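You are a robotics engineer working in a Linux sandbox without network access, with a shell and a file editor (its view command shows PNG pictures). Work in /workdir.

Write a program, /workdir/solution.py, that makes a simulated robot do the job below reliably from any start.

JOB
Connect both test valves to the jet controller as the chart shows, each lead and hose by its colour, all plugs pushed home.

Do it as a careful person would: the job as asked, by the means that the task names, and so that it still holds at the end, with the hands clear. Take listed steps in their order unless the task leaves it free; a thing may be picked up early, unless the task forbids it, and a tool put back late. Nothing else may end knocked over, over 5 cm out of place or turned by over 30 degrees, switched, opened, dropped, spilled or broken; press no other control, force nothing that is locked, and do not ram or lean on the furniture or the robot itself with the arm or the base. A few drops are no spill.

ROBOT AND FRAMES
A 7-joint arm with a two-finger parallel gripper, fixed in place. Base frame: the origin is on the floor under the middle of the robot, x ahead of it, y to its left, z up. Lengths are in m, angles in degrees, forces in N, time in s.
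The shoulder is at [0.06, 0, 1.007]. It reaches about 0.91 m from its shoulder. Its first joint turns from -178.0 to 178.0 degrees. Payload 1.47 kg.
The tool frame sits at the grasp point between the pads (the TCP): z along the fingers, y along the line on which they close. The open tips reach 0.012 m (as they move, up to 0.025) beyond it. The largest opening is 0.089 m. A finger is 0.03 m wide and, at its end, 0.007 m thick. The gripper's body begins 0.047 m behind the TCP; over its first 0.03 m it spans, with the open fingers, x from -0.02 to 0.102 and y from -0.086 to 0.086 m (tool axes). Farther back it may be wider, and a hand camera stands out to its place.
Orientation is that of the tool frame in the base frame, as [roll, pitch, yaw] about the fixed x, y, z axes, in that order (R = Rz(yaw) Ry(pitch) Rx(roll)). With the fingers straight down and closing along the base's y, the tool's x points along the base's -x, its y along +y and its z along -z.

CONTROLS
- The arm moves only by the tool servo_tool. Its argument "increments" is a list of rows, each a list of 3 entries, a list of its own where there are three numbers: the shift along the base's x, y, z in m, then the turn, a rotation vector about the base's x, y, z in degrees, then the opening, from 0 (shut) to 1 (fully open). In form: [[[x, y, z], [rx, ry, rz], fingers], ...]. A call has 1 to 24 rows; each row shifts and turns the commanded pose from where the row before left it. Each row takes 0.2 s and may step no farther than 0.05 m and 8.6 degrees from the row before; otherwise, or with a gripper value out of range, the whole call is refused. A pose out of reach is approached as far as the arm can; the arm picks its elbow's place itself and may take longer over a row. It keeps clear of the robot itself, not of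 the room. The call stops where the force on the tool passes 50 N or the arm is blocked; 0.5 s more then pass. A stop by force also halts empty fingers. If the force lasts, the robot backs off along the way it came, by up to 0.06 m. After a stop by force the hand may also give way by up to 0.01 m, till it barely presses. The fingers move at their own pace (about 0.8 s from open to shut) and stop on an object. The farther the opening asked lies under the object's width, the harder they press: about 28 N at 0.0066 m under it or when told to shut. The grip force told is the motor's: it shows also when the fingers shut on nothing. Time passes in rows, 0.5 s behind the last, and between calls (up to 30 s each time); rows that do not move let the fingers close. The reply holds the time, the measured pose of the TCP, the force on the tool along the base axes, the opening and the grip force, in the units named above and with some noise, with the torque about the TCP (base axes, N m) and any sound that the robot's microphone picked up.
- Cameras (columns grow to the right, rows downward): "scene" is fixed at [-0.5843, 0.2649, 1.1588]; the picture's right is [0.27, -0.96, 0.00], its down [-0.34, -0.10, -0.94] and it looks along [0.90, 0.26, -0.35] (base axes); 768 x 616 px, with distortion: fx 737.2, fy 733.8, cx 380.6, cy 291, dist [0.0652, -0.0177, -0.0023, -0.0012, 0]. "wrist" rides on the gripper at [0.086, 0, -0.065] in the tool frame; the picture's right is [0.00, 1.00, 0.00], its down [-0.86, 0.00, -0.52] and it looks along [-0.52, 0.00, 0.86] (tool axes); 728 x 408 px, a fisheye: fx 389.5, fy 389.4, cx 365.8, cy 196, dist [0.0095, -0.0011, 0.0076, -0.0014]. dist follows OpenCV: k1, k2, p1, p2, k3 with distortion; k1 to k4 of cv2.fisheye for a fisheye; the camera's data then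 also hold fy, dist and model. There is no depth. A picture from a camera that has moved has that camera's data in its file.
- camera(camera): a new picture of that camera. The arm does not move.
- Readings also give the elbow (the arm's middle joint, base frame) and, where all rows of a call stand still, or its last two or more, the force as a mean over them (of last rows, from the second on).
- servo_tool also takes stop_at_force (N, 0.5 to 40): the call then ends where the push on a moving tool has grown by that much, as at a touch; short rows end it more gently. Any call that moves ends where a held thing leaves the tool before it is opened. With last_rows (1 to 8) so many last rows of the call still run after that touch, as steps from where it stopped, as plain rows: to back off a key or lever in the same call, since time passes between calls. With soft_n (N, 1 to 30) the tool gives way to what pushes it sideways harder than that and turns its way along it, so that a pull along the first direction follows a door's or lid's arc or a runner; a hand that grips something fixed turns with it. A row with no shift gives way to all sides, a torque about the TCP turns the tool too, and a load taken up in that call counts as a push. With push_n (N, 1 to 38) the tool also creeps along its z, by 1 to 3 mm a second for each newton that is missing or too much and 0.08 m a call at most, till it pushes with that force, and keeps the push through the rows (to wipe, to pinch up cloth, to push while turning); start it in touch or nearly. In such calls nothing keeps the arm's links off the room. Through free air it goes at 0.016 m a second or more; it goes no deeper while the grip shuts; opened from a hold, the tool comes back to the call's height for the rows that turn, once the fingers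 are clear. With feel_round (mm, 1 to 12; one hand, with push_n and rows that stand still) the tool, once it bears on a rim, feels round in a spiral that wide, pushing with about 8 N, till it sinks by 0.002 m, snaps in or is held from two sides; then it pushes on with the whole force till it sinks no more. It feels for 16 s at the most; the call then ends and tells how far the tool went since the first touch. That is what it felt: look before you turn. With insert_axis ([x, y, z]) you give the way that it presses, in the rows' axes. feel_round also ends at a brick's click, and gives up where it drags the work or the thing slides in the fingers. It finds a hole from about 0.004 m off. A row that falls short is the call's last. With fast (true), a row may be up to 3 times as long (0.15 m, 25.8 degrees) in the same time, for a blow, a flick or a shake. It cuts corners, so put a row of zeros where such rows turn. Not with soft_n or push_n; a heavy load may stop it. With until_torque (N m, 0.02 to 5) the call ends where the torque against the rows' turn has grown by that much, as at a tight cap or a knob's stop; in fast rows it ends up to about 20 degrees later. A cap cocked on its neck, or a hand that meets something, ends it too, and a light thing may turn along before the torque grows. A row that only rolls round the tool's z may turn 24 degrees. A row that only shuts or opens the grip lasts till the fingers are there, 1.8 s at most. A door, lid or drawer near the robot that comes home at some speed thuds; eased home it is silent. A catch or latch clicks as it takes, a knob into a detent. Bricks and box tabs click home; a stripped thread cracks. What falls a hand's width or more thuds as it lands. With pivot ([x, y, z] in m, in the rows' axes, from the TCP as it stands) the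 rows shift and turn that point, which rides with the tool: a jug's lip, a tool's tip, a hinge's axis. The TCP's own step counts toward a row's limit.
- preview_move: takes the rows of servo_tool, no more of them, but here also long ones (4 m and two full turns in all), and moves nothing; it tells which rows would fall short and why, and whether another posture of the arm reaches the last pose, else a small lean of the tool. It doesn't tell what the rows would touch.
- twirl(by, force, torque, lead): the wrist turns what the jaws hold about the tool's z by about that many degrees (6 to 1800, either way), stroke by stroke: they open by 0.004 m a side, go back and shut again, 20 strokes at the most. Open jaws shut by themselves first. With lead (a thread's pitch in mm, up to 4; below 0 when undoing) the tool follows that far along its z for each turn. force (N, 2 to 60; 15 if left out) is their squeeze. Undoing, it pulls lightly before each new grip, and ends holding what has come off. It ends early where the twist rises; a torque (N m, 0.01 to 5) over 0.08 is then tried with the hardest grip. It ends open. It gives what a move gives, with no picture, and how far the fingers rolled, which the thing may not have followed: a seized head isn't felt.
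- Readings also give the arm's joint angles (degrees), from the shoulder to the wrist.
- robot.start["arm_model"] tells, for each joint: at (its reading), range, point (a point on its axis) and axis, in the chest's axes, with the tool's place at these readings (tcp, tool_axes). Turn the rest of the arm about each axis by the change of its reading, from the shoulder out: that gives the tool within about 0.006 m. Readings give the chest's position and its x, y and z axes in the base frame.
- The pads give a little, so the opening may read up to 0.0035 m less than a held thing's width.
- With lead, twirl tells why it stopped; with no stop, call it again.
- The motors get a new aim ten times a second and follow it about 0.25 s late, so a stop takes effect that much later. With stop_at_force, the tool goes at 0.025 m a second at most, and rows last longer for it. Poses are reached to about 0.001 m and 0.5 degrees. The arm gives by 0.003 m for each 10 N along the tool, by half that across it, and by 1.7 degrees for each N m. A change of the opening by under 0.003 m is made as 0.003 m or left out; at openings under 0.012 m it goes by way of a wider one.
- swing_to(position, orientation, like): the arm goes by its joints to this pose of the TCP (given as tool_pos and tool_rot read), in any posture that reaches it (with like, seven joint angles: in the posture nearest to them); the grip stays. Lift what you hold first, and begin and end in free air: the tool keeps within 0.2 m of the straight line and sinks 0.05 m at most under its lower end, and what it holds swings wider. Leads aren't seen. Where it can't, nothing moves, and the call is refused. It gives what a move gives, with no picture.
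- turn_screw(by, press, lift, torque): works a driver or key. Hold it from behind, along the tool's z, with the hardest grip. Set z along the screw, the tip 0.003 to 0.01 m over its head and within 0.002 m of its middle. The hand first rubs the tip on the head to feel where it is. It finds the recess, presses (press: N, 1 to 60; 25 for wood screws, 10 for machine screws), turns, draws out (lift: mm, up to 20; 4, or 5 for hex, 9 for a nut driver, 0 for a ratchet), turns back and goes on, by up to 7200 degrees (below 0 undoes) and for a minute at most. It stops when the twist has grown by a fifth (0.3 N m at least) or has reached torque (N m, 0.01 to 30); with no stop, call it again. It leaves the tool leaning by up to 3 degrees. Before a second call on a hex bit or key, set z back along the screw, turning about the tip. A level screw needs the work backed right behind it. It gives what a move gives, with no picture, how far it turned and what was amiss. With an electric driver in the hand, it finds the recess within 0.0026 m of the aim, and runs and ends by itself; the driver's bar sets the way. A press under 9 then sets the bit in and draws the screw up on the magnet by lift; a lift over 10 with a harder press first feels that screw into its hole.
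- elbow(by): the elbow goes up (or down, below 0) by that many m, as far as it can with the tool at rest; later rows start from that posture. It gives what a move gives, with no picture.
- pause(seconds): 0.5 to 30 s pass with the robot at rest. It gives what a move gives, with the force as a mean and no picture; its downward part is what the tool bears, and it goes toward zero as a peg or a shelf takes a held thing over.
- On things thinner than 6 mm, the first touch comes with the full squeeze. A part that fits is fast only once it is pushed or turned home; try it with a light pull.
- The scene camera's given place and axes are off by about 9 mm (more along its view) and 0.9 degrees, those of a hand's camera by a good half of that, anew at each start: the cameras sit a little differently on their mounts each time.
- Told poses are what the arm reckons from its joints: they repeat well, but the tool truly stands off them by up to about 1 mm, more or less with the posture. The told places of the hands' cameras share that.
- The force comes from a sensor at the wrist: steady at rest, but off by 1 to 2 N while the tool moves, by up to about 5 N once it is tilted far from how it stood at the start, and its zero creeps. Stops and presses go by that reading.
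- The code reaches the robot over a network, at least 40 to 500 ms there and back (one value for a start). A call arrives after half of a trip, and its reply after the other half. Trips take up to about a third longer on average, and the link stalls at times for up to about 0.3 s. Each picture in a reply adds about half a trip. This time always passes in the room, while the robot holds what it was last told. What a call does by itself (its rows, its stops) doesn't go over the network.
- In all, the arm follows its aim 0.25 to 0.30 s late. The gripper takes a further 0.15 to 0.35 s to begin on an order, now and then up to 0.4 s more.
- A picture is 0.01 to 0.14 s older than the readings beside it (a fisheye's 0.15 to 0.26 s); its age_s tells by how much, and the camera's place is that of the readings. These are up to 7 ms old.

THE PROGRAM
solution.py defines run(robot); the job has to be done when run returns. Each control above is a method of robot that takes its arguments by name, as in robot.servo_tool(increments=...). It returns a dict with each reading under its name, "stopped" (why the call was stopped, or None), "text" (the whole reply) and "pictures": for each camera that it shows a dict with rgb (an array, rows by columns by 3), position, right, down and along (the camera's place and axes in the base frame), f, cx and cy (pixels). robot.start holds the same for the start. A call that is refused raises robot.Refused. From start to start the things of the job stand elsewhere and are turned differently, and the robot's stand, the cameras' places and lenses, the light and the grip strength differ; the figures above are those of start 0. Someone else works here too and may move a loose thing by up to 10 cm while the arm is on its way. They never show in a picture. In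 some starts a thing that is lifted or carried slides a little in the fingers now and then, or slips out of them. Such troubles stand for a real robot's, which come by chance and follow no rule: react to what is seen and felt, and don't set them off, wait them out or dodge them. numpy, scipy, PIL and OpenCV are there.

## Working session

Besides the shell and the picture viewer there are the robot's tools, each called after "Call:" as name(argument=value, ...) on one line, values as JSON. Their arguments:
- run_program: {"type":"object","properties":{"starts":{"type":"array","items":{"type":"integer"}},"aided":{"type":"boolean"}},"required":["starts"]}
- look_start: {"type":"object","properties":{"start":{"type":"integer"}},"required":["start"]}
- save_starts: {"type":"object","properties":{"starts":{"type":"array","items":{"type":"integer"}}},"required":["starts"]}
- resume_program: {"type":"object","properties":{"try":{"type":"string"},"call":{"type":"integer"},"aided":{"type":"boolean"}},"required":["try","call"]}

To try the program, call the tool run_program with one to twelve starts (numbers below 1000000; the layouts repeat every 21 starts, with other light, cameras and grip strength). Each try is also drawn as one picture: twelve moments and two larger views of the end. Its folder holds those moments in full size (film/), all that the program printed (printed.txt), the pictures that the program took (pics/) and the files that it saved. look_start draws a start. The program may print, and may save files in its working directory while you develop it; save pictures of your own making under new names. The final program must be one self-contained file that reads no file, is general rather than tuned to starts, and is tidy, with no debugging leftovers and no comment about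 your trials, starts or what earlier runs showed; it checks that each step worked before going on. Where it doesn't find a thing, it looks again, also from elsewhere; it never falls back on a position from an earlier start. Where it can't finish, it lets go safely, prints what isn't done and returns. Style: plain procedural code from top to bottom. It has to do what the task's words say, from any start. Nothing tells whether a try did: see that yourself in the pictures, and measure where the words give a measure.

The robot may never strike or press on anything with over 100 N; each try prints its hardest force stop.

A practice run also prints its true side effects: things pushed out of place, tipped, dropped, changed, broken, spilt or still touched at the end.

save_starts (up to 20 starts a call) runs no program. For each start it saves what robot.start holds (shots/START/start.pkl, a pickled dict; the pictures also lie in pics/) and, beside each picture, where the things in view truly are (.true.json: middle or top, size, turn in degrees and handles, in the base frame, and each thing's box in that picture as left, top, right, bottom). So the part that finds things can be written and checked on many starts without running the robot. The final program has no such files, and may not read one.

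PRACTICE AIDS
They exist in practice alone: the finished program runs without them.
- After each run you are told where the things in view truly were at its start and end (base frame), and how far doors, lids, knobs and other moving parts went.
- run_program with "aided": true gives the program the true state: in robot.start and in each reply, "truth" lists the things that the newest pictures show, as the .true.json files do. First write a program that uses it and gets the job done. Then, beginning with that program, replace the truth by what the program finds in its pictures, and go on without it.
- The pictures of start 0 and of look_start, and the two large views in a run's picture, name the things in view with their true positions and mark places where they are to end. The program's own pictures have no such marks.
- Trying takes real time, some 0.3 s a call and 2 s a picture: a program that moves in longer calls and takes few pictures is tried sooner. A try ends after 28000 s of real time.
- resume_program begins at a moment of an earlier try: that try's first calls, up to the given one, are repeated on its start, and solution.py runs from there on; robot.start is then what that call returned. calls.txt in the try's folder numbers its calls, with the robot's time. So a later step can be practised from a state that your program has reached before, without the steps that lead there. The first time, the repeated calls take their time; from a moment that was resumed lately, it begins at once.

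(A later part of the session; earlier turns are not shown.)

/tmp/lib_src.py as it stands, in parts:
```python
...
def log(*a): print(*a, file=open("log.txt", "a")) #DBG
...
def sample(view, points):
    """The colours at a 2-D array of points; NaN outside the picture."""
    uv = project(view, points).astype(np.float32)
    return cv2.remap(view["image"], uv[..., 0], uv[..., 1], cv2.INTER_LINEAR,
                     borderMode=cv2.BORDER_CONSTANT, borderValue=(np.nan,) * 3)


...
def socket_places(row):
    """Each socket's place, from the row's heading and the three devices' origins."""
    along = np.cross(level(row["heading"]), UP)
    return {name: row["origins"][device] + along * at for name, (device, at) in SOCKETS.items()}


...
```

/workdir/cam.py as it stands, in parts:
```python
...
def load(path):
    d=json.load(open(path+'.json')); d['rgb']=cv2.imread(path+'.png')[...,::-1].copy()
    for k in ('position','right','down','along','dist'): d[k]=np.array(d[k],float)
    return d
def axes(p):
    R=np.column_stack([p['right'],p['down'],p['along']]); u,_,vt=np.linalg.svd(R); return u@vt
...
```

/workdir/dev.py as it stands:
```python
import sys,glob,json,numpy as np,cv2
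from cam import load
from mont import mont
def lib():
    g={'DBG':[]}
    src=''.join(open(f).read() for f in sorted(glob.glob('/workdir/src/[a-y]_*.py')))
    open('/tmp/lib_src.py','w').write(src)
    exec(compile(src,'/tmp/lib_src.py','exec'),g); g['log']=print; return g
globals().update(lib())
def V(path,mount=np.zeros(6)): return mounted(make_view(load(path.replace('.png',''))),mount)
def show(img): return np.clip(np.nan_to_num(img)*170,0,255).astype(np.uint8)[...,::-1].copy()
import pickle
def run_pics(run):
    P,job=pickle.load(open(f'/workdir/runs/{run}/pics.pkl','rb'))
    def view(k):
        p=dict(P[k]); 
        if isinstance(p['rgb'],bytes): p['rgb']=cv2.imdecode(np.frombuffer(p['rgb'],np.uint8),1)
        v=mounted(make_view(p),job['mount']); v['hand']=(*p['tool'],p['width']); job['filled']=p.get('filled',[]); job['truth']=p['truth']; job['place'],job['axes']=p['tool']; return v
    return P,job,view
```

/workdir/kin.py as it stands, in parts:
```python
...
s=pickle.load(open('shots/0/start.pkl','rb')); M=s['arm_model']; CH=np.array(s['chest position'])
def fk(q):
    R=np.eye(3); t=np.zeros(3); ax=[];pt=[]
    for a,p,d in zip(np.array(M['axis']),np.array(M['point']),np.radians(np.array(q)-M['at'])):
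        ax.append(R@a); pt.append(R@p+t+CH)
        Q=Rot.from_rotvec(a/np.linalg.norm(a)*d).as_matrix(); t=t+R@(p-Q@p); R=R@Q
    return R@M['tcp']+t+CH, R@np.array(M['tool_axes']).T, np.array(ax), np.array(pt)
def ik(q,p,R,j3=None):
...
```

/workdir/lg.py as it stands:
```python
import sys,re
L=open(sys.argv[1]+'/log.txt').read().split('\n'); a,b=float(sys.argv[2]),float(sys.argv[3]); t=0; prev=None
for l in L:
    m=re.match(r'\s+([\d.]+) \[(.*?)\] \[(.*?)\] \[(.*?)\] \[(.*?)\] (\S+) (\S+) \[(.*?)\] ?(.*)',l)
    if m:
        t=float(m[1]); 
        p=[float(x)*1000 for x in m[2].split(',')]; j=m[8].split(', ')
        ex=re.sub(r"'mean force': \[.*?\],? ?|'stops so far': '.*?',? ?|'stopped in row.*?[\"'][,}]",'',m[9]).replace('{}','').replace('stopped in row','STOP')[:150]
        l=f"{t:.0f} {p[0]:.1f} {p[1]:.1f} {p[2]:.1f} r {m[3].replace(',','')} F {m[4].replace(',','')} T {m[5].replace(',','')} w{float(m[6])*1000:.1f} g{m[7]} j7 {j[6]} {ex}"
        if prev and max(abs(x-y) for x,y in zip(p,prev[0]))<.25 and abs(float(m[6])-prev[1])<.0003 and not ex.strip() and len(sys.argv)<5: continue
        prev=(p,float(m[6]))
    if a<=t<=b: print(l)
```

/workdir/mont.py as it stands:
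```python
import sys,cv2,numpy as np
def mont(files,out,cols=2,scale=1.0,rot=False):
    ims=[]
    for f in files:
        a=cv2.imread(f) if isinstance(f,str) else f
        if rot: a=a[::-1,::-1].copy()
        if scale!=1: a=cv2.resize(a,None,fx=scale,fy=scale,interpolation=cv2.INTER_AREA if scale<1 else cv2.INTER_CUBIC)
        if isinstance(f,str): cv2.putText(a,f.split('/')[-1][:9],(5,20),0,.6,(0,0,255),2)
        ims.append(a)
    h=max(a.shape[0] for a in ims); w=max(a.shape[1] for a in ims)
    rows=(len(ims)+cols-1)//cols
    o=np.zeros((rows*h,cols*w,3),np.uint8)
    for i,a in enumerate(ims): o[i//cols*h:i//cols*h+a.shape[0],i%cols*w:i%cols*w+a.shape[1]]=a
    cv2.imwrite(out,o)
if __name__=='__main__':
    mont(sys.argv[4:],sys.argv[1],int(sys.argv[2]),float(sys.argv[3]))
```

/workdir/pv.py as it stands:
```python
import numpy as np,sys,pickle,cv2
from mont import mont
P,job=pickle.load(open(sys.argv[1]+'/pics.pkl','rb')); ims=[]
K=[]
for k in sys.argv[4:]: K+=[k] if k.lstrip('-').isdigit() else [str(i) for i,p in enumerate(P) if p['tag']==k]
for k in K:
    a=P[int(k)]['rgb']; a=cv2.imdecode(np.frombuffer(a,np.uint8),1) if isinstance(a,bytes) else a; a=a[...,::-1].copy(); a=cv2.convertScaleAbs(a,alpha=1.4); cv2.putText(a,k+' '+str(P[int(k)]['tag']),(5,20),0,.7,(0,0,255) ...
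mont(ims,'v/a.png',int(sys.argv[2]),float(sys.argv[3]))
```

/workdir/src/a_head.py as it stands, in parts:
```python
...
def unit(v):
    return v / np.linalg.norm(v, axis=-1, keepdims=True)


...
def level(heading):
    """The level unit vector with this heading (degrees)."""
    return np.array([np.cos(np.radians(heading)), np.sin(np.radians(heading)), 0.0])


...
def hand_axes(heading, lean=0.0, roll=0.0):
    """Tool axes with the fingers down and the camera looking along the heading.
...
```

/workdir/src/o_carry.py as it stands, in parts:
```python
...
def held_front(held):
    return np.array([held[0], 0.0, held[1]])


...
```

```bash
cd /workdir && python3 lg.py runs/014_start0 226 250 | cut -c1-220; python3 pv.py runs/014_start0 2 0.9 11 27 15 31 47 48
```

```text
226 75.3 500.8 877.0 r -162.1 0.0 -1.0 F 0.1 0.1 0.1 T -0.02 0.01 0.0 w17.9 g0.1 j7 85.5  
228 75.2 531.2 785.8 r -161.8 0.1 -1.4 F 0.2 0.0 0.3 T 0.04 0.01 0.01 w17.9 g0.1 j7 70.8  
229 75.3 530.7 785.3 r -162.3 0.0 -1.4 F 0.1 -0.1 0.1 T 0.01 0.02 0.01 w17.9 g0.2 j7 71.3  
231 76.4 537.3 768.0 r -161.8 -0.4 -0.9 F 0.0 -0.1 0.1 T 0.01 0.0 0.0 w17.9 g0.1 j7 69.0 STOP 6: the force on the tool changed by as much as was asked; the commanded pos {
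grasp [179.   0.  18.] depth 2.6
232 76.6 536.3 767.7 r -161.8 -0.4 -0.9 F 0.0 0.0 0.3 T -0.03 0.0 0.01 w14.1 g27.7 j7 68.9  
held [-0.022   0.0219  0.2707]
233 75.0 515.5 828.3 r -162.0 0.1 -1.4 F 0.0 0.1 -0.1 T -0.02 -0.01 0.02 w14.1 g27.6 j7 77.3  
234 76.1 496.8 890.6 r -161.9 0.1 -1.4 F -0.3 0.3 0.0 T -0.04 -0.06 -0.03 w14.1 g28.4 j7 88.2  
235 14.9 496.9 889.6 r -166.9 -0.1 -0.8 F 0.2 0.3 -0.2 T -0.01 0.03 0.02 w14.1 g28.0 j7 96.6  
236 -45.5 497.4 890.6 r -170.9 -0.1 -0.9 F -0.1 -0.1 0.1 T 0.03 -0.01 0.01 w14.1 g28.4 j7 103.2  
237 -104.8 496.8 890.1 r -175.3 0.4 -0.4 F 0.4 0.1 -0.2 T 0.0 0.05 0.0 w14.1 g28.4 j7 106.9  
238 -111.7 495.4 889.4 r -175.7 0.3 0.1 F -1.5 -0.5 -0.1 T 0.07 -0.13 0.01 w14.1 g28.2 j7 109.0 STOP 2: the arm was blocked (arm near the robot's body); the commanded pose is n {'stops so far': 1, 
SNAG [-1.5 -0.5 -0.1]
240 -35.3 502.5 887.9 r -176.6 -0.2 -23.1 F -0.2 -0.2 0.0 T 0.04 -0.02 -0.01 w14.1 g27.9 j7 124.4  {'stops so far': 1}
241 32.8 506.9 885.0 r -177.7 0.0 -45.1 F -0.3 -0.4 0.2 T 0.07 -0.04 0.0 w14.1 g27.6 j7 137.4  {'stops so far': 1}
242 105.3 513.5 884.6 r -178.9 -0.1 -67.7 F -0.6 0.1 -0.2 T 0.0 -0.07 0.0 w14.1 g27.6 j7 148.8  {'stops so far': 1}
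244 177.8 518.9 881.1 r 180.0 -0.5 -90.1 F -0.3 -0.3 -0.3 T 0.06 -0.04 0.01 w14.1 g28.6 j7 160.3  {'stops so far': 1}
244 178.8 537.1 808.6 r -180.0 -0.3 -90.1 F 0.1 0.1 0.6 T 0.01 0.01 0.01 w14.1 g27.9 j7 157.6  {'stops so far': 1}
PIC 27 hand
in hand -7.9 3.5 [-22.   21.9   0.3] ([-22.0, -0.2, 22.5], 90)
TROUBLE the plug slid in the fingers
248 178.2 472.7 807.1 r 179.9 0.1 -90.0 F -0.2 0.0 -0.3 T 0.02 -0.03 0.01 w14.1 g27.8 j7 157.1  {'stops so far': 1}
```

View /workdir/v/a.png

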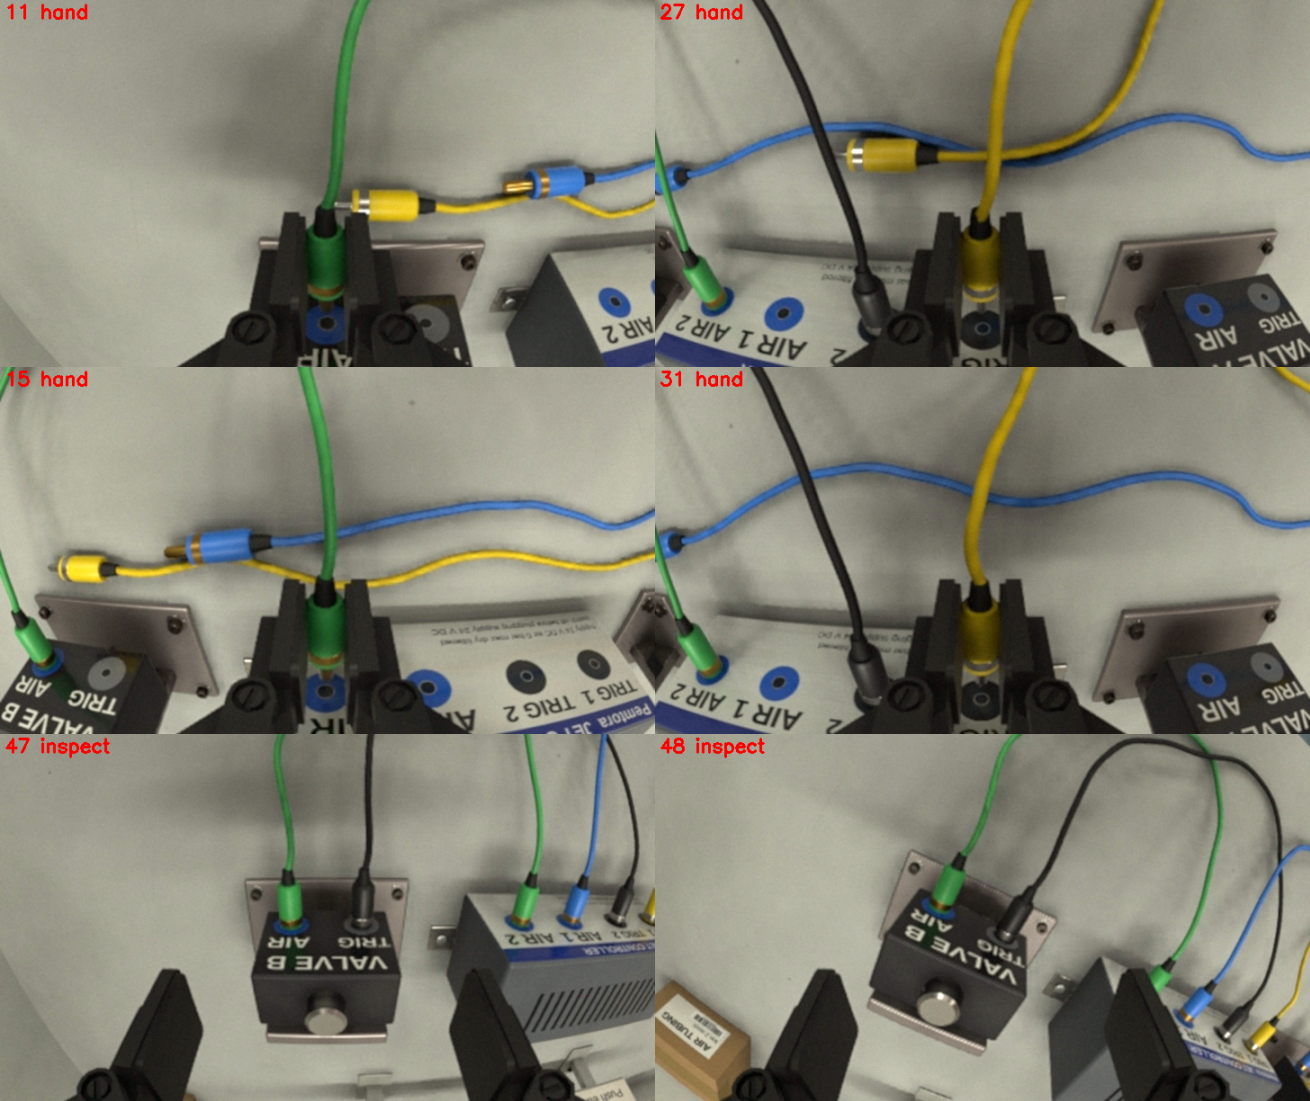

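```bash
cd /workdir && grep -h "robot's body" runs/014_start[036]/log.txt | sed 's/\[[^]]*\] \[[^]]*\] 0\.0[0-9]* [0-9.]* //' | cut -c1-260 | head -20; for r in 0 7; do echo; awk '$1+0>=228 && $1+0<=316' runs/014_start$r/log.txt | grep "^  " | sed 's/\] \[[^]]*\] \[[^]]*\] 0\.0[0-9]* [0-9.]* /] /' | cut -c1-150 | awk -v r=$r '(r==0 && $1<240)||(r==7 && $1>264 && ($1<290||$1>307))'; done; python3 -c "
import kin; print(kin.M); print({k:v for k,v in kin.s.items() if k not in ('pictures','arm_model')})"
```

```text
   147.2 [-0.1183, 0.3921, 0.8902] [-179.8, 0.0, 0.5] [116.2, -1.7, -1.7, 132.5, -0.1, 49.1, 114.0]  {'out of reach, approached as far as the arm can': "row 2 (row 2: the arm would meet the robot's body; short by 0.019 m and 1.0 degrees)"}
   238.5 [-0.1117, 0.4954, 0.8894] [-175.7, 0.3, 0.1] [115.6, 12.5, -6.4, 116.0, 0.4, 47.5, 109.0] stopped in row 2: the arm was blocked (arm near the robot's body); the commanded pose is n {'stops so far': 1, 'stopped in row 2': "the arm was blocked (arm near
   260.6 [0.1695, 0.4876, 0.8607] [-171.5, -12.0, -108.5] [121.0, 30.8, -47.9, 103.8, 15.8, 68.3, 175.0]  {'out of reach, approached as far as the arm can': "row 4 (row 4: the arm would meet the robot's body; short by 0.011 m and 5.0 degrees)", 'stops so far':
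   339.8 [-0.1152, 0.4021, 0.8915] [-180.0, -0.3, -2.4] [138.5, -0.2, -24.8, 130.4, -0.4, 50.0, 116.3]  {'out of reach, approached as far as the arm can': "row 2 (row 2: the arm would meet the robot's body; short by 0.014 m and 0.0 degrees)"}
   340.8 [-0.1149, 0.4021, 0.8917] [-180.0, -0.2, -2.4] [138.4, -0.3, -24.9, 130.4, -0.4, 50.0, 116.3]  {'out of reach, approached as far as the arm can': "row 1 (row 1: the arm would meet the robot's body; short by 0.037 m and 1.0 degrees)"}
   341.7 [-0.1149, 0.4021, 0.8917] [-180.0, -0.2, -2.4] [138.4, -0.3, -24.9, 130.4, -0.4, 50.0, 116.3]  {'out of reach, approached as far as the arm can': "row 1 (row 1: the arm would meet the robot's body; short by 0.034 m and 1.0 degrees)"}
   337.8 [-0.1125, 0.3935, 0.8898] [180.0, 0.0, -3.2] [94.6, -1.8, 19.0, 132.4, 0.8, 49.3, 116.2]  {'out of reach, approached as far as the arm can': "row 1 (row 1: the arm would meet the robot's body; short by 0.007 m and 1.0 degrees)"}

   228.6 [0.0753, 0.5307, 0.7853] [-162.3, 0.0, -1.4] [107.9, 22.1, -17.0, 130.0, 24.3, 12.1, 71.3]  {}
   230.7 [0.0764, 0.5373, 0.768] [-161.8, -0.4, -0.9] [105.1, 25.4, -13.9, 128.5, 26.3, 9.5, 69.0] stopped in row 6: the force on the tool changed by 
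   232.1 [0.0766, 0.5363, 0.7677] [-161.8, -0.4, -0.9] [105.0, 25.3, -13.8, 128.7, 26.4, 9.4, 68.9]  {'mean force': [-0.05, 0.01, 0.41]}
   233.1 [0.075, 0.5155, 0.8283] [-162.0, 0.1, -1.4] [113.1, 13.5, -23.4, 133.8, 16.7, 16.3, 77.3]  {}
   234.1 [0.0761, 0.4968, 0.8906] [-161.9, 0.1, -1.4] [116.7, 1.2, -28.6, 135.9, 1.8, 25.0, 88.2]  {}
   235.1 [0.0149, 0.4969, 0.8896] [-166.9, -0.1, -0.8] [119.4, 3.7, -23.8, 130.8, -0.1, 32.7, 96.6]  {}
   236.1 [-0.0455, 0.4974, 0.8906] [-170.9, -0.1, -0.9] [121.8, 7.4, -19.5, 124.5, 0.4, 39.6, 103.2]  {}
   237.3 [-0.1048, 0.4968, 0.8901] [-175.3, 0.4, -0.4] [123.5, 12.3, -15.5, 116.6, 2.9, 46.9, 106.9]  {}
   238.5 [-0.1117, 0.4954, 0.8894] [-175.7, 0.3, 0.1] [115.6, 12.5, -6.4, 116.0, 0.4, 47.5, 109.0] stopped in row 2: the arm was blocked (arm near the
   239.9 [-0.0353, 0.5025, 0.8879] [-176.6, -0.2, -23.1] [112.0, 11.4, -11.0, 117.5, 0.1, 48.6, 124.4]  {'stops so far': 1}

   264.2 [-0.0515, 0.5802, 0.7676] [-165.1, 0.0, 0.9] [92.2, 32.4, 8.7, 113.6, -19.3, 20.6, 115.3] stopped in row 5: the force on the tool changed by 
   265.9 [-0.0515, 0.5801, 0.7675] [-165.1, 0.0, 0.9] [92.2, 32.4, 8.6, 113.6, -19.3, 20.6, 115.3]  {'mean force': [-0.28, -0.22, 0.43]}
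   267.1 [-0.0514, 0.5635, 0.8291] [-165.1, 0.0, 0.9] [89.8, 22.4, 12.0, 117.5, -15.7, 26.6, 112.6]  {}
   268.3 [-0.0515, 0.5473, 0.8887] [-165.1, 0.0, 0.9] [87.8, 13.4, 14.8, 119.0, -11.2, 33.8, 109.5]  {}
   269.4 [-0.1229, 0.548, 0.8882] [-169.8, -0.2, 0.8] [94.0, 19.5, 16.8, 108.9, -13.2, 43.5, 117.6]  {}
   270.4 [-0.194, 0.5467, 0.8899] [-174.8, 0.3, 0.3] [99.9, 27.2, 18.6, 96.1, -12.9, 53.7, 123.3]  {}
   271.5 [-0.2648, 0.5478, 0.8881] [179.7, -0.1, 0.3] [103.6, 39.5, 24.5, 77.3, -16.6, 67.0, 129.4]  {}
   272.9 [-0.2605, 0.5456, 0.9618] [-179.9, 4.8, -15.9] [102.0, 31.9, 24.1, 77.7, -10.0, 69.2, 141.6]  {}
   274.3 [-0.2534, 0.5433, 1.0343] [-179.9, 10.3, -31.0] [100.7, 24.4, 23.3, 78.3, -5.0, 69.9, 153.7]  {}
   275.8 [-0.2504, 0.5422, 1.0817] [179.7, 21.6, -38.3] [96.1, 14.5, 24.2, 88.2, 3.1, 58.7, 155.7]  {}
   278.2 [-0.2481, 0.5402, 1.132] [-179.7, 33.3, -44.6] [80.8, 5.9, 38.2, 97.3, 7.7, 46.3, 158.8]  {}
   280.2 [-0.2433, 0.539, 1.1783] [179.9, 44.9, -51.4] [15.2, 8.8, 106.6, 105.0, -2.2, 33.0, 171.2]  {}
   281.5 [-0.243, 0.5389, 1.1788] [179.8, 44.9, -51.4] [15.2, 8.9, 106.7, 105.0, -2.3, 33.0, 171.3]  {'mean force': [-0.11, -0.03, -0.08]}
   286.0 [0.0247, 0.565, 0.9299] [-179.9, 7.6, -83.8] [-41.2, -22.2, 128.8, 105.9, 22.1, 53.9, 162.5]  {'out of reach, approached as far as the arm ca
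   287.5 [0.0789, 0.5683, 0.8816] [179.9, 0.0, -89.7] [-60.1, -28.6, 142.3, 99.7, 20.1, 58.7, 164.8]  {}
   288.7 [0.0782, 0.5875, 0.8059] [180.0, 0.0, -90.2] [-66.6, -37.5, 149.9, 97.7, 23.1, 51.2, 163.9]  {}
   289.8 [0.0789, 0.5957, 0.8063] [180.0, 0.0, -90.3] [-67.1, -38.9, 149.9, 95.2, 23.5, 52.3, 164.0]  {}
   307.2 [0.0776, 0.5904, 0.7848] [180.0, -1.2, -90.7] [-68.0, -40.6, 151.3, 95.7, 23.6, 51.1, 164.4]  {'mean force': [0.03, -0.24, 0.04]}
   308.9 [0.077, 0.5964, 0.8956] [179.8, 0.9, -89.5] [-61.6, -32.7, 142.0, 91.7, 22.3, 62.4, 164.1]  {}
   311.4 [0.1513, 0.445, 1.0999] [-179.9, -6.0, -89.9] [-50.8, -1.3, 129.2, 93.1, -0.3, 91.9, 168.3]  {'mean force': [0.26, -0.66, 0.65]}
   315.0 [-0.1144, 0.4978, 0.9131] [169.0, -10.4, -32.5] [-66.0, -26.0, 173.1, 89.6, 4.9, 79.7, 139.3]  {'out of reach, approached as far as the arm c
{'at': [34.79, 0.98, 2.85, 95.48, -0.08, 83.65, -142.36], 'range': [[-175.0, 175.0], [-116.0, 118.0], [-175.0, 175.0], [-3.0, 181.0], [-175.0, 175.0], [-95.0, 178.0], [-175.0, 175.0]], 'point': [[0.06, 0.0, 0.0], [0.06, 0.0, 0.0], [0.0641, 0.0029, 0.293], [0.1057, 0.0349, 0.2921], [0.3821, 0.2481, 0.3305], [0.3821, 0.2481, 0.3305], [0.4421, 0.2944, 0.2334]], 'axis': [[0.0, 0.0, 1.0], [-0.5706, 0.8212, 0.0], [0.0141, 0.0098, 0.9999], [-0.6108, 0.7918, 0.0009], [0.7867, 0.607, -0.1125], [-0.6109, 0.7917, -0.0005], [-0.0012, -0.0015, -1.0]], 'slides': [False, False, False, False, False, False, False], 'tcp': [0.442, 0.2941, 0.0836], 'tool_axes': [[-1.0, -0.0002, 0.0012], [-0.0002, 1.0, -0.0015], [-0.0012, -0.0015, -1.0]]}
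{'stopped': None, 'text': 't: 0.0\ntool_pos: [0.4421, 0.2941, 1.0905]\ntool_rot: [-179.9, -0.1, 180.0]\nft_force: [0.0, 0.0, 0.0]\nwrist_torque: [0.0, 0.0, 0.0]\ngrip_width: 0.0889\ngripper_force: 0.2\njoint angles: [34.8, 1.0, 2.9, 95.5, -0.1, 83.6, -142.4]\nelbow: [0.1061, 0.0347, 1.2992]\nchest position: [0.0, -0.0, 1.0069]\nchest axes: [[1.0, -0.0002, 0.0], [0.0002, 1.0, 0.0], [0.0, 0.0, 1.0]]', 't': 0.0, 'tool_pos': [0.4421, 0.2941, 1.0905], 'tool_rot': [-179.9, -0.1, 180.0], 'ft_force': [0.0, 0.0, 0.0], 'wrist_torque': [0.0, 0.0, 0.0], 'grip_width': 0.0889, 'gripper_force': 0.2, 'joint angles': [34.8, 1.0, 2.9, 95.5, -0.1, 83.6, -142.4], 'elbow': [0.1061, 0.0347, 1.2992], 'chest position': [0.0, -0.0, 1.0069], 'chest axes': [[1.0, -0.0002, 0.0], [0.0002, 1.0, 0.0], [0.0, 0.0, 1.0]]}
```

```bash
cd /workdir && python3 - <<'E'
import cv2
from mont import mont
mont([cv2.imread(f'shots/{s}/pics/000_scene.png') for s in range(20)],'v/a.png',5,0.36)
E
```

```text
(no output)
```

View /workdir/v/a.png

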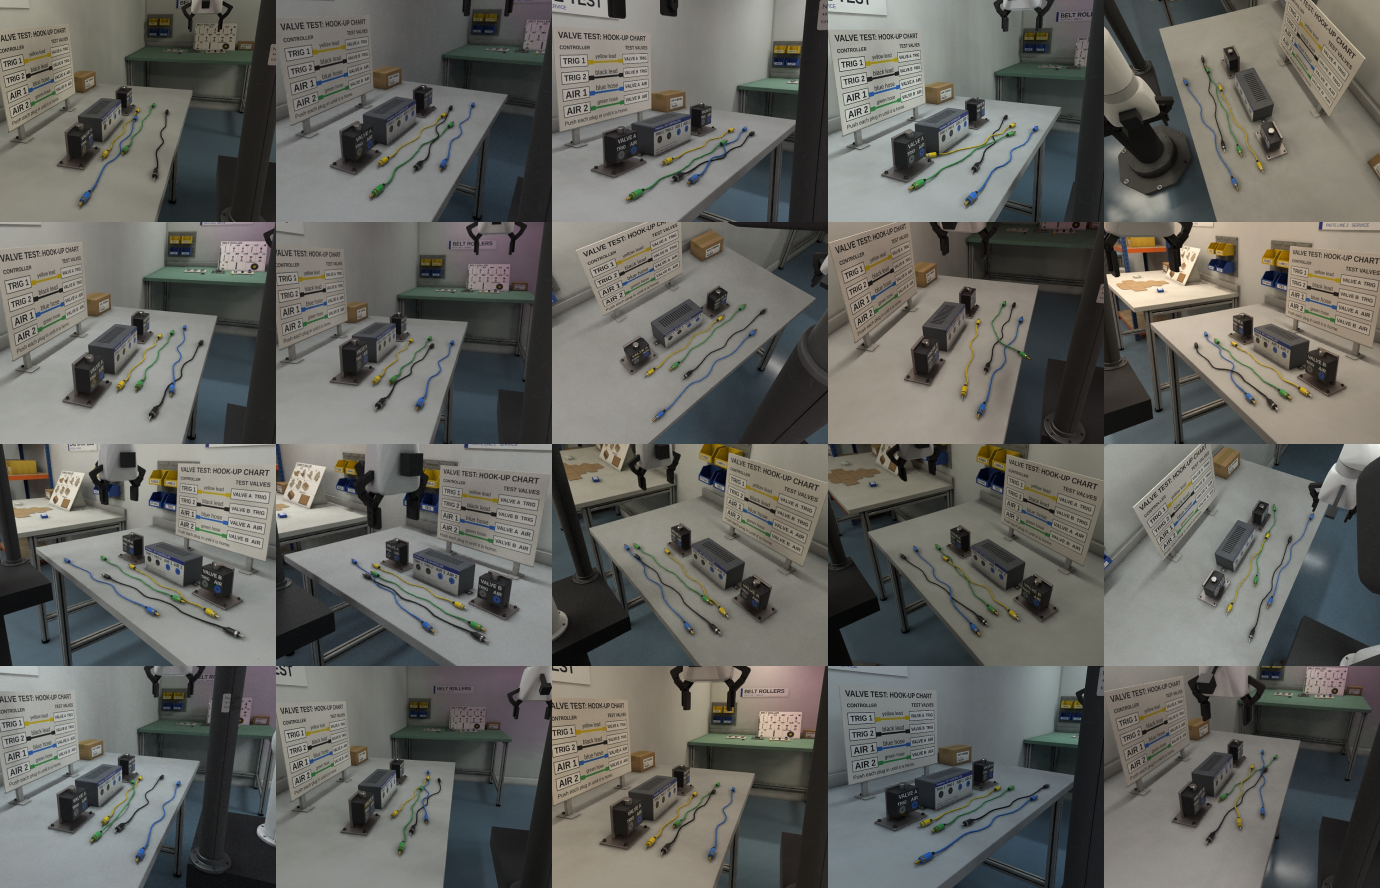

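```bash
cd /workdir && python3 - <<'E'
import cv2,json,pickle
from mont import mont
mont([cv2.imread(f'shots/{s}/pics/000_scene.png') for s in (4,9,14,15)],'v/a.png',2,0.8)
for s in range(20):
    j=json.load(open(f'shots/{s}/pics/000_scene.json')); st=pickle.load(open(f'shots/{s}/start.pkl','rb')); print(s,j['position'],st['chest position'],st['joint angles'])
E
```

```text
0 [-0.5843, 0.2649, 1.1588] [0.0, -0.0, 1.0069] [34.8, 1.0, 2.9, 95.5, -0.1, 83.6, -142.4]
1 [-0.4752, 0.1811, 1.1487] [-0.0, -0.0001, 1.0071] [60.7, -14.8, 0.5, 106.6, 0.1, 88.2, -118.7]
2 [-0.5138, 0.1038, 1.0609] [-0.0001, -0.0, 1.0071] [133.7, -2.4, -16.5, 96.4, -0.6, 85.7, -62.8]
3 [-0.4858, 0.1677, 1.0972] [-0.0001, 0.0, 1.007] [54.6, 4.3, 0.5, 89.4, -0.1, 86.3, -125.0]
4 [0.7687, 0.3278, 1.5774] [0.0002, -0.0001, 1.007] [54.2, -14.4, -20.8, 118.4, -5.3, 75.1, -144.7]
5 [-0.4492, 0.2295, 1.1536] [0.0002, 0.0001, 1.007] [64.6, -35.3, -36.5, 125.8, -20.2, 84.2, -144.4]
6 [-0.5414, 0.2645, 1.0753] [-0.0002, -0.0, 1.0071] [40.8, -12.5, -3.0, 109.8, -0.7, 82.7, -142.1]
7 [-0.2496, 0.1644, 1.56] [-0.0, -0.0, 1.0072] [41.8, -11.1, 0.4, 107.6, 0.1, 83.5, -137.8]
8 [-0.5437, 0.2642, 1.2532] [0.0002, 0.0001, 1.0067] [89.9, -3.9, 0.8, 100.7, 0.0, 83.3, -89.3]
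9 [0.8199, 0.0723, 1.1866] [0.0, -0.0002, 1.0072] [55.1, -26.7, -14.8, 116.6, -6.6, 89.3, -138.1]
10 [1.027, -0.0545, 1.1426] [-0.0, 0.0002, 1.007] [49.6, -1.2, 1.7, 108.3, 0.0, 72.8, -128.7]
11 [0.7918, -0.1203, 1.1933] [-0.0, 0.0, 1.007] [49.0, -13.4, -13.2, 116.1, -3.1, 76.9, -143.2]
12 [0.7132, 0.0433, 1.3736] [0.0001, -0.0, 1.0069] [93.8, -10.9, 1.2, 109.2, 0.2, 81.7, -85.1]
13 [0.8622, 0.0683, 1.355] [0.0001, -0.0, 1.0072] [78.4, -8.2, 0.2, 100.9, 0.0, 87.3, -101.3]
14 [-0.1898, 0.2888, 1.5859] [-0.0, -0.0, 1.007] [40.7, -12.1, 1.3, 112.3, 0.2, 79.8, -138.0]
15 [-0.6445, 0.1536, 1.1113] [-0.0001, 0.0, 1.007] [71.5, -26.9, 3.2, 120.6, 1.4, 86.2, -105.8]
16 [-0.5126, 0.3323, 1.117] [-0.0, -0.0, 1.0071] [68.8, -38.4, -37.3, 126.9, -22.2, 85.7, -140.4]
17 [-0.5613, 0.2515, 1.0801] [0.0001, 0.0001, 1.007] [95.3, -14.3, 1.0, 111.8, 0.3, 82.5, -83.7]
18 [-0.5021, 0.0958, 1.0702] [-0.0, 0.0001, 1.0071] [31.0, 1.0, 3.4, 107.0, -0.1, 71.9, -145.6]
19 [-0.4859, 0.2787, 1.2262] [0.0001, 0.0001, 1.0071] [96.3, 0.7, 0.2, 97.7, 0.0, 81.6, -83.5]
```

View /workdir/v/a.png

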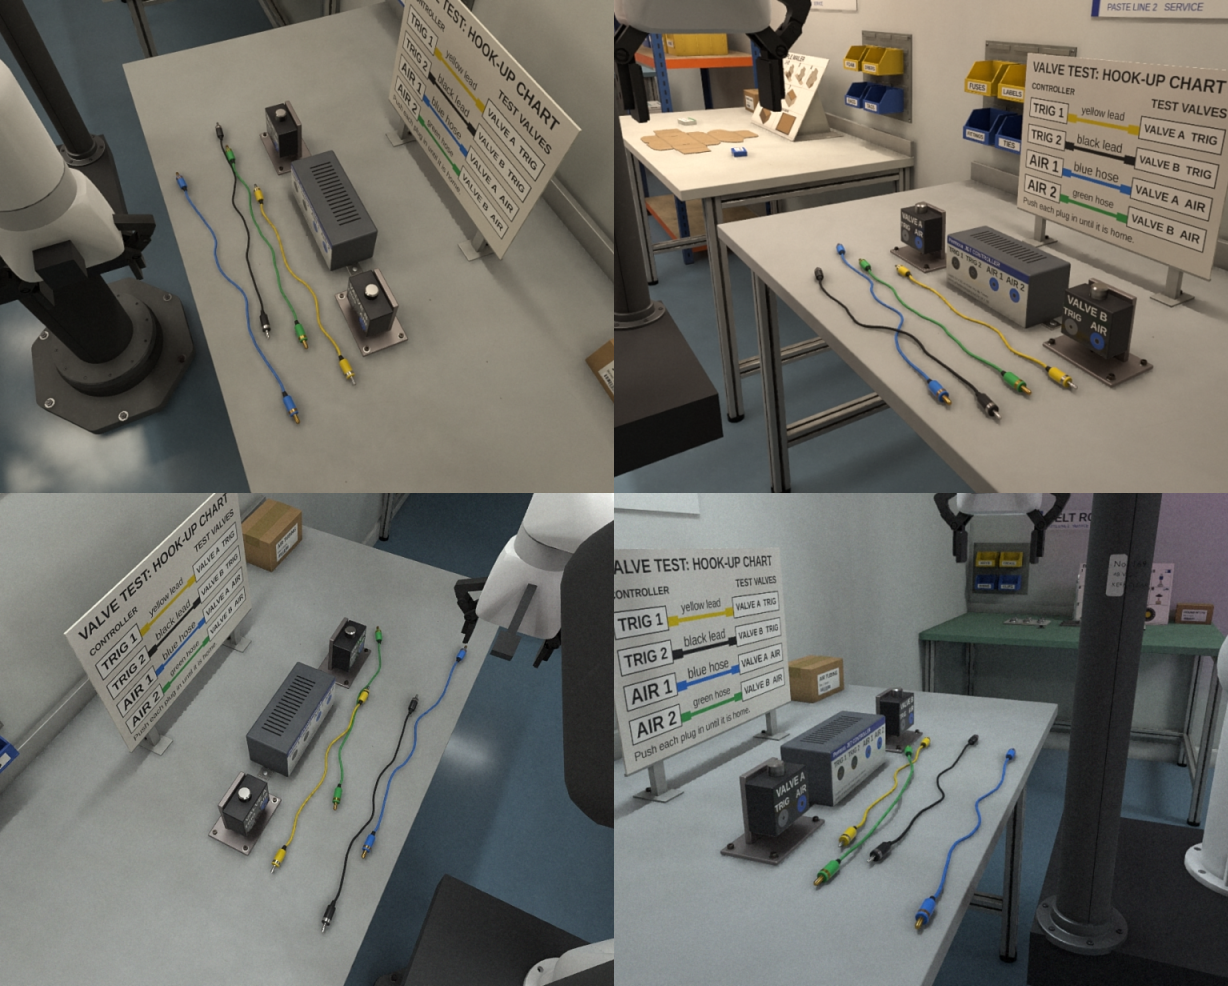

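```bash
cd /workdir && cat > t13.py <<'E'
import json,numpy as np,cv2,kin
def ray(s,u,v):
    j=json.load(open(f'shots/{s}/pics/000_scene.json')); K=np.array([[j['f'],0,j['cx']],[0,j['fy'],j['cy']],[0,0,1]])
    x,y=cv2.undistortPoints(np.array([[[u,v]]],float),K,np.array(j['dist']))[0,0]
    return np.array(j['position']), x*np.array(j['right'])+y*np.array(j['down'])+j['along']
R=[ray(15,595,547),ray(9,22,394),ray(4,106,187)]
A=sum(np.eye(3)-np.outer(d,d)/(d@d) for p,d in R); b=sum((np.eye(3)-np.outer(d,d)/(d@d))@p for p,d in R); X=np.linalg.solve(A,b); print(X,[np.round(p+d*((X-p)@d)/(d@d)-X,3) for p,d in R])
for u,v in ((565,450),(630,450),(595,10),(685,10)):
    p,d=ray(15,u,v); print(np.round(p+d*((X-p)[:2]@d[:2])/(d[:2]@d[:2]),3))
B=[[116.2,-1.7,-1.7,132.5,-0.1,49.1,114],[115.6,12.5,-6.4,116,0.4,47.5,109],[121,30.8,-47.9,103.8,15.8,68.3,175],[138.5,-0.2,-24.8,130.4,-0.4,50,116.3],[94.6,-1.8,19,132.4,.8,49.3,116.2],[-66,-26,173.1,89.6,4.9,79.7,139.3],[116.3,26,-19,98.7,9.8,57.1,175.2],[110.7,40.5,-17.1,76.7,12.7,63,175.6],[-60.1,-24.3,174.7,102.5,-.5,60.6,141.1],
 [123.5,12.3,-15.5,116.6,2.9,46.9,106.9],[103.6,39.5,24.5,77.3,-16.6,67,129.4],[96.1,14.5,24.2,88.2,3.1,58.7,155.7]]
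for q in B:
    x,Q,ax,pt=kin.fk(q); print(q, 'elbow',np.round(pt[3],3),'ax4',np.round(ax[3],2),'wrist',np.round(pt[4],3))
E
python3 t13.py
```

```text
[-0.12309817  0.17511858  0.748158  ] [array([ 0.   , -0.011, -0.   ]), array([ 0.005,  0.015, -0.006]), array([-0.005, -0.004,  0.006])]
[-0.124  0.193  0.829]
[-0.124  0.146  0.838]
[-0.125  0.198  1.148]
[-0.124  0.145  1.146]
[116.2, -1.7, -1.7, 132.5, -0.1, 49.1, 114] elbow [0.042 0.04  1.301] ax4 [-0.91 -0.41  0.  ] wrist [-0.087  0.322  1.136]
[115.6, 12.5, -6.4, 116, 0.4, 47.5, 109] elbow [0.016 0.106 1.282] ax4 [-0.94 -0.33 -0.02] wrist [-0.086  0.405  1.13 ]
[121, 30.8, -47.9, 103.8, 15.8, 68.3, 175] elbow [1.000e-03 1.750e-01 1.241e+00] ax4 [-0.9   0.2  -0.38] wrist [0.121 0.479 1.114]
[138.5, -0.2, -24.8, 130.4, -0.4, 50, 116.3] elbow [0.04  0.047 1.3  ] ax4 [-0.92 -0.4   0.  ] wrist [-0.086  0.333  1.138]
[94.6, -1.8, 19, 132.4, 0.8, 49.3, 116.2] elbow [0.04  0.039 1.301] ax4 [-0.92 -0.4  -0.01] wrist [-0.083  0.324  1.137]
[-66, -26, 173.1, 89.6, 4.9, 79.7, 139.3] elbow [-0.005  0.163  1.247] ax4 [-0.95 -0.31 -0.05] wrist [-0.106  0.49   1.17 ]
[116.3, 26, -19, 98.7, 9.8, 57.1, 175.2] elbow [-1.000e-03  1.630e-01  1.249e+00] ax4 [-0.98 -0.16 -0.14] wrist [-0.036  0.49   1.126]
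[110.7, 40.5, -17.1, 76.7, 12.7, 63, 175.6] elbow [-0.006  0.219  1.197] ax4 [-0.97 -0.13 -0.19] wrist [-0.036  0.56   1.118]
[-60.1, -24.3, 174.7, 102.5, -0.5, 60.6, 141.1] elbow [-0.02   0.148  1.252] ax4 [-0.91 -0.42 -0.04] wrist [-0.151  0.441  1.11 ]
[123.5, 12.3, -15.5, 116.6, 2.9, 46.9, 106.9] elbow [0.01  0.101 1.282] ax4 [-0.95 -0.31 -0.06] wrist [-0.081  0.404  1.13 ]
[103.6, 39.5, 24.5, 77.3, -16.6, 67, 129.4] elbow [-0.014  0.212  1.203] ax4 [-0.81 -0.53  0.26] wrist [-0.216  0.491  1.135]
[96.1, 14.5, 24.2, 88.2, 3.1, 58.7, 155.7] elbow [0.026 0.117 1.279] ax4 [-0.86 -0.49  0.1 ] wrist [-0.147  0.422  1.286]
```

```bash
cd /workdir && cat > t14.py <<'E'
from dev import *
import kin
def mast(q):
    x,Q,ax,pt=kin.fk(q); P=pt[3]+np.outer(np.linspace(0,.6,7),pt[4]-pt[3]); return np.linalg.norm(P[:,:2]-(-.124,.172),axis=1).min()
for x,y in ((-.077,.635),(-.033,.635),(-.027,.535),(.023,.535),(.023,.585),(.078,.635)):
    for roll in (0,-10,-20,-30,10,20):
        R=hand_axes(90,0,roll); o=''
        for j3 in (20,0,-20,-40):
            for back,up in ((.021,.017),(.065,.09)):
                q,e=kin.ik([90,30,0,100,0,50,170],np.array([x,y-back,.785])-R[:,2]*up,R,j3); o+=f' {q[6]:.0f}/{mast(q)*1000:.0f}'
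            o+=' |'
        print(x,y,roll,o)
E
python3 t14.py
```

```text
-0.077 0.635 0  202/188 201/172 | 193/144 194/139 | 183/101 186/106 | 174/58 178/68 |
-0.077 0.635 -10  192/201 189/188 | 181/156 182/156 | 172/113 175/123 | 164/71 168/84 |
-0.077 0.635 -20  180/213 176/205 | 170/168 169/172 | 162/126 163/137 | 155/85 157/98 |
-0.077 0.635 -30  168/226 164/223 | 159/182 158/187 | 153/141 153/151 | 148/102 148/111 |
-0.077 0.635 10  211/174 210/154 | 202/132 204/121 | 193/90 196/87 | 183/48 188/49 |
-0.077 0.635 20  217/160 218/137 | 209/120 211/103 | 201/80 204/66 | 191/41 195/27 |
-0.033 0.635 0  198/203 196/186 | 189/159 189/154 | 179/115 182/122 | 169/71 175/83 |
-0.033 0.635 -10  187/216 184/203 | 177/171 177/171 | 168/128 171/137 | 160/86 164/98 |
-0.033 0.635 -20  176/228 172/220 | 166/184 165/186 | 158/143 160/151 | 152/102 154/112 |
-0.033 0.635 -30  165/242 161/238 | 156/199 155/202 | 150/159 150/166 | 145/121 145/128 |
-0.033 0.635 10  207/190 207/169 | 199/147 200/136 | 189/103 193/103 | 179/59 185/65 |
-0.033 0.635 20  215/176 215/152 | 207/135 209/118 | 198/92 202/83 | 188/49 193/43 |
-0.027 0.535 0  198/185 193/160 | 190/153 190/150 | 181/119 188/140 | 171/77 184/126 |
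-0.027 0.535 -10  183/197 178/179 | 174/164 176/169 | 167/130 173/159 | 159/89 170/145 |
-0.027 0.535 -20  168/210 164/198 | 160/176 161/187 | 153/140 159/174 | 147/97 156/158 |
-0.027 0.535 -30  154/225 152/220 | 148/188 149/203 | 143/150 146/185 | 138/106 143/163 |
-0.027 0.535 10  211/173 207/142 | 203/141 204/130 | 195/105 200/117 | 184/63 196/99 |
-0.027 0.535 20  221/160 218/126 | 214/126 214/108 | 206/89 210/90 | 195/45 205/67 |
0.023 0.535 0  192/204 187/180 | 184/171 185/170 | 176/138 182/160 | 166/95 179/148 |
0.023 0.535 -10  177/216 172/198 | 169/182 170/188 | 162/147 167/178 | 154/104 164/164 |
0.023 0.535 -20  163/229 159/217 | 156/193 156/204 | 149/157 154/190 | 143/114 150/171 |
0.023 0.535 -30  151/244 149/238 | 145/206 145/218 | 139/168 142/197 | 134/125 138/170 |
0.023 0.535 10  206/192 201/162 | 198/160 198/151 | 190/125 196/140 | 180/83 192/125 |
0.023 0.535 20  217/179 214/144 | 210/146 210/130 | 203/111 207/115 | 192/67 202/96 |
0.023 0.585 0  193/215 189/193 | 184/173 184/172 | 174/130 179/150 | 164/81 173/122 |
0.023 0.585 -10  180/226 176/210 | 171/184 171/188 | 162/142 166/165 | 153/95 160/136 |
0.023 0.585 -20  167/239 164/229 | 158/196 158/203 | 151/155 154/176 | 144/111 149/143 |
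0.023 0.585 -30  156/254 153/248 | 149/211 148/217 | 142/171 144/187 | 137/129 139/151 |
0.023 0.585 10  205/203 202/176 | 196/161 197/154 | 187/118 192/131 | 176/68 185/103 |
0.023 0.585 20  214/190 213/159 | 207/148 208/134 | 198/105 202/109 | 187/53 195/78 |
0.078 0.635 0  188/241 185/223 | 178/197 178/189 | 169/155 171/156 | 159/112 164/117 |
0.078 0.635 -10  177/253 173/239 | 167/211 167/205 | 158/170 160/171 | 150/130 153/133 |
0.078 0.635 -20  167/267 163/257 | 158/226 157/222 | 150/187 150/188 | 143/151 144/151 |
0.078 0.635 -30  158/283 155/279 | 150/243 148/243 | 143/207 143/209 | 138/174 137/174 |
0.078 0.635 10  198/228 196/207 | 190/185 190/175 | 180/142 183/141 | 169/97 175/101 |
0.078 0.635 20  208/216 207/191 | 200/173 201/158 | 191/130 194/123 | 179/83 185/82 |
```

```bash
cd /workdir && cat > t15.py <<'E'
from dev import *
import re
ims=[]
for r in sys.argv[1:]:
    P,job,view=run_pics(r); L=open(f'runs/{r}/log.txt').read()
    row=[]
    for k,sh,st,h in re.findall(r'PIC (\d+) hand\nin hand (\S+) (\S+) \[(.*?)\]',L):
        v=view(int(k)); held=np.array(h.split(),float)/(1000,1000,1); place,axes,_=v['hand']
        front=place+axes@held_front(held); axis=-axes[:,0]; across=axes[:,1]; 
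        s=np.arange(-.05,.02,.00025)[:,None,None]; a=np.arange(-.011,.011,.00025)[None,:,None]
        top=np.sqrt(np.maximum(.007**2-a**2,0))
        im=cv2.convertScaleAbs(show(sample(v,front+s*axis+a*across-top*axes[:,2])),alpha=1.5)
        for m in (-.03,-.0075,-.0025,0): im[int((m+.05)/.00025),:12]=(0,0,255)
        cv2.putText(im,sh,(2,14),0,.5,(0,0,255),1); row.append(im)
    ims.append(np.hstack(row+[np.zeros_like(im)]*(9-len(row))))
cv2.imwrite('v/a.png',np.vstack([np.hstack(ims[i:i+2]) for i in range(0,len(ims),2)]))
E
python3 t15.py 014_start0 014_start3 014_start6 014_start7
```

```text
(no output)
```

View /workdir/v/a.png

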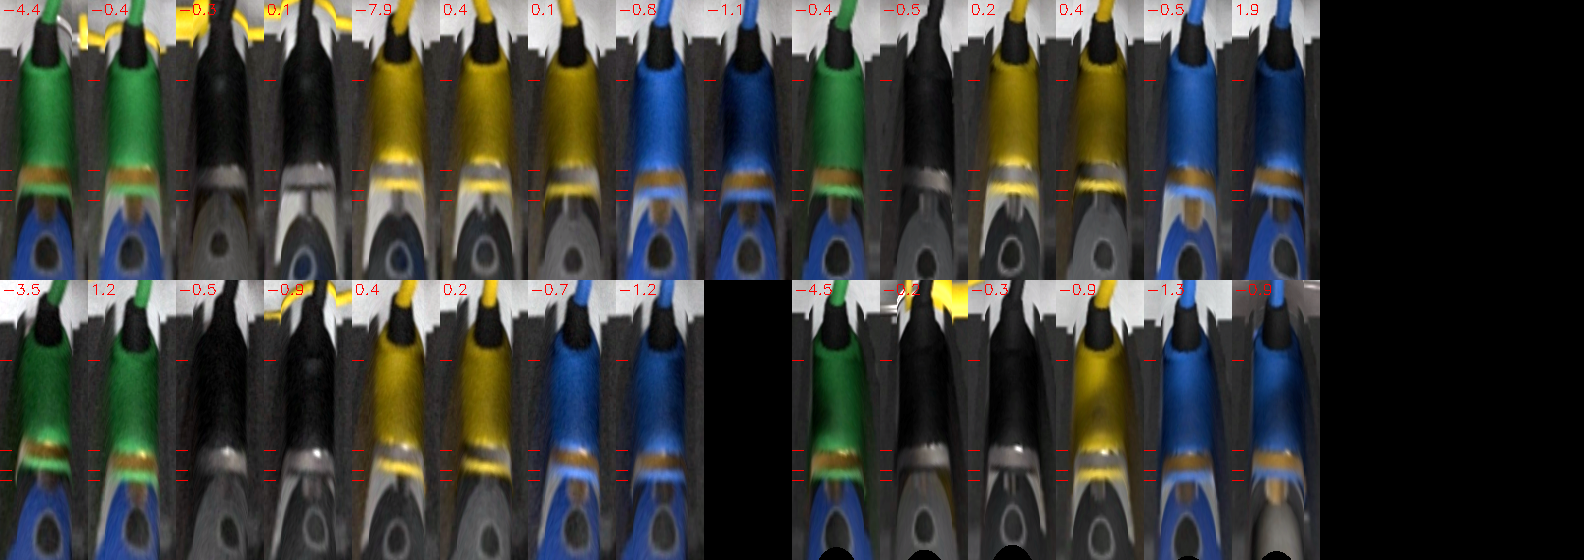

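```bash
cd /workdir && cat > t16.py <<'E'
from dev import *
import re
ims=[]
for r in sys.argv[1:]:
    P,job,view=run_pics(r); L=open(f'runs/{r}/log.txt').read()
    row=[]; k=None
    for l in L.split('\n'):
        if l.startswith('PIC'): k=int(l.split()[1])
        m=re.match(r'gap (.*) (\S+) (\S+) (\S+) (\S+)$',l)
        if not m: continue
        v=view(k); front=socket_places(job['row'])[m[1]]; axis=level(job['row']['heading']); across=unit(np.cross(axis,v['place']-front))
        s=np.arange(-.06,.012,.00025)[:,None,None]; a=np.arange(-.013,.013,.00025)[None,:,None]
        top=np.sqrt(np.maximum(.007**2-a**2,0))
        im=cv2.convertScaleAbs(show(sample(v,front+s*axis+a*across+top*np.cross(across,axis))),alpha=1.5)
        for q in (-.03,-.0075,-.0025,0): im[int((q+.06)/.00025),:12]=(0,0,255)
        cv2.putText(im,m[2]+' '+m[4],(2,14),0,.45,(0,0,255),1); row.append(im)
    ims.append(np.hstack(row+[np.zeros_like(im)]*(12-len(row))))
cv2.imwrite('v/a.png',np.vstack(ims))
E
python3 t16.py 014_start0 014_start3 014_start6 014_start7
```

```text
(no output)
```

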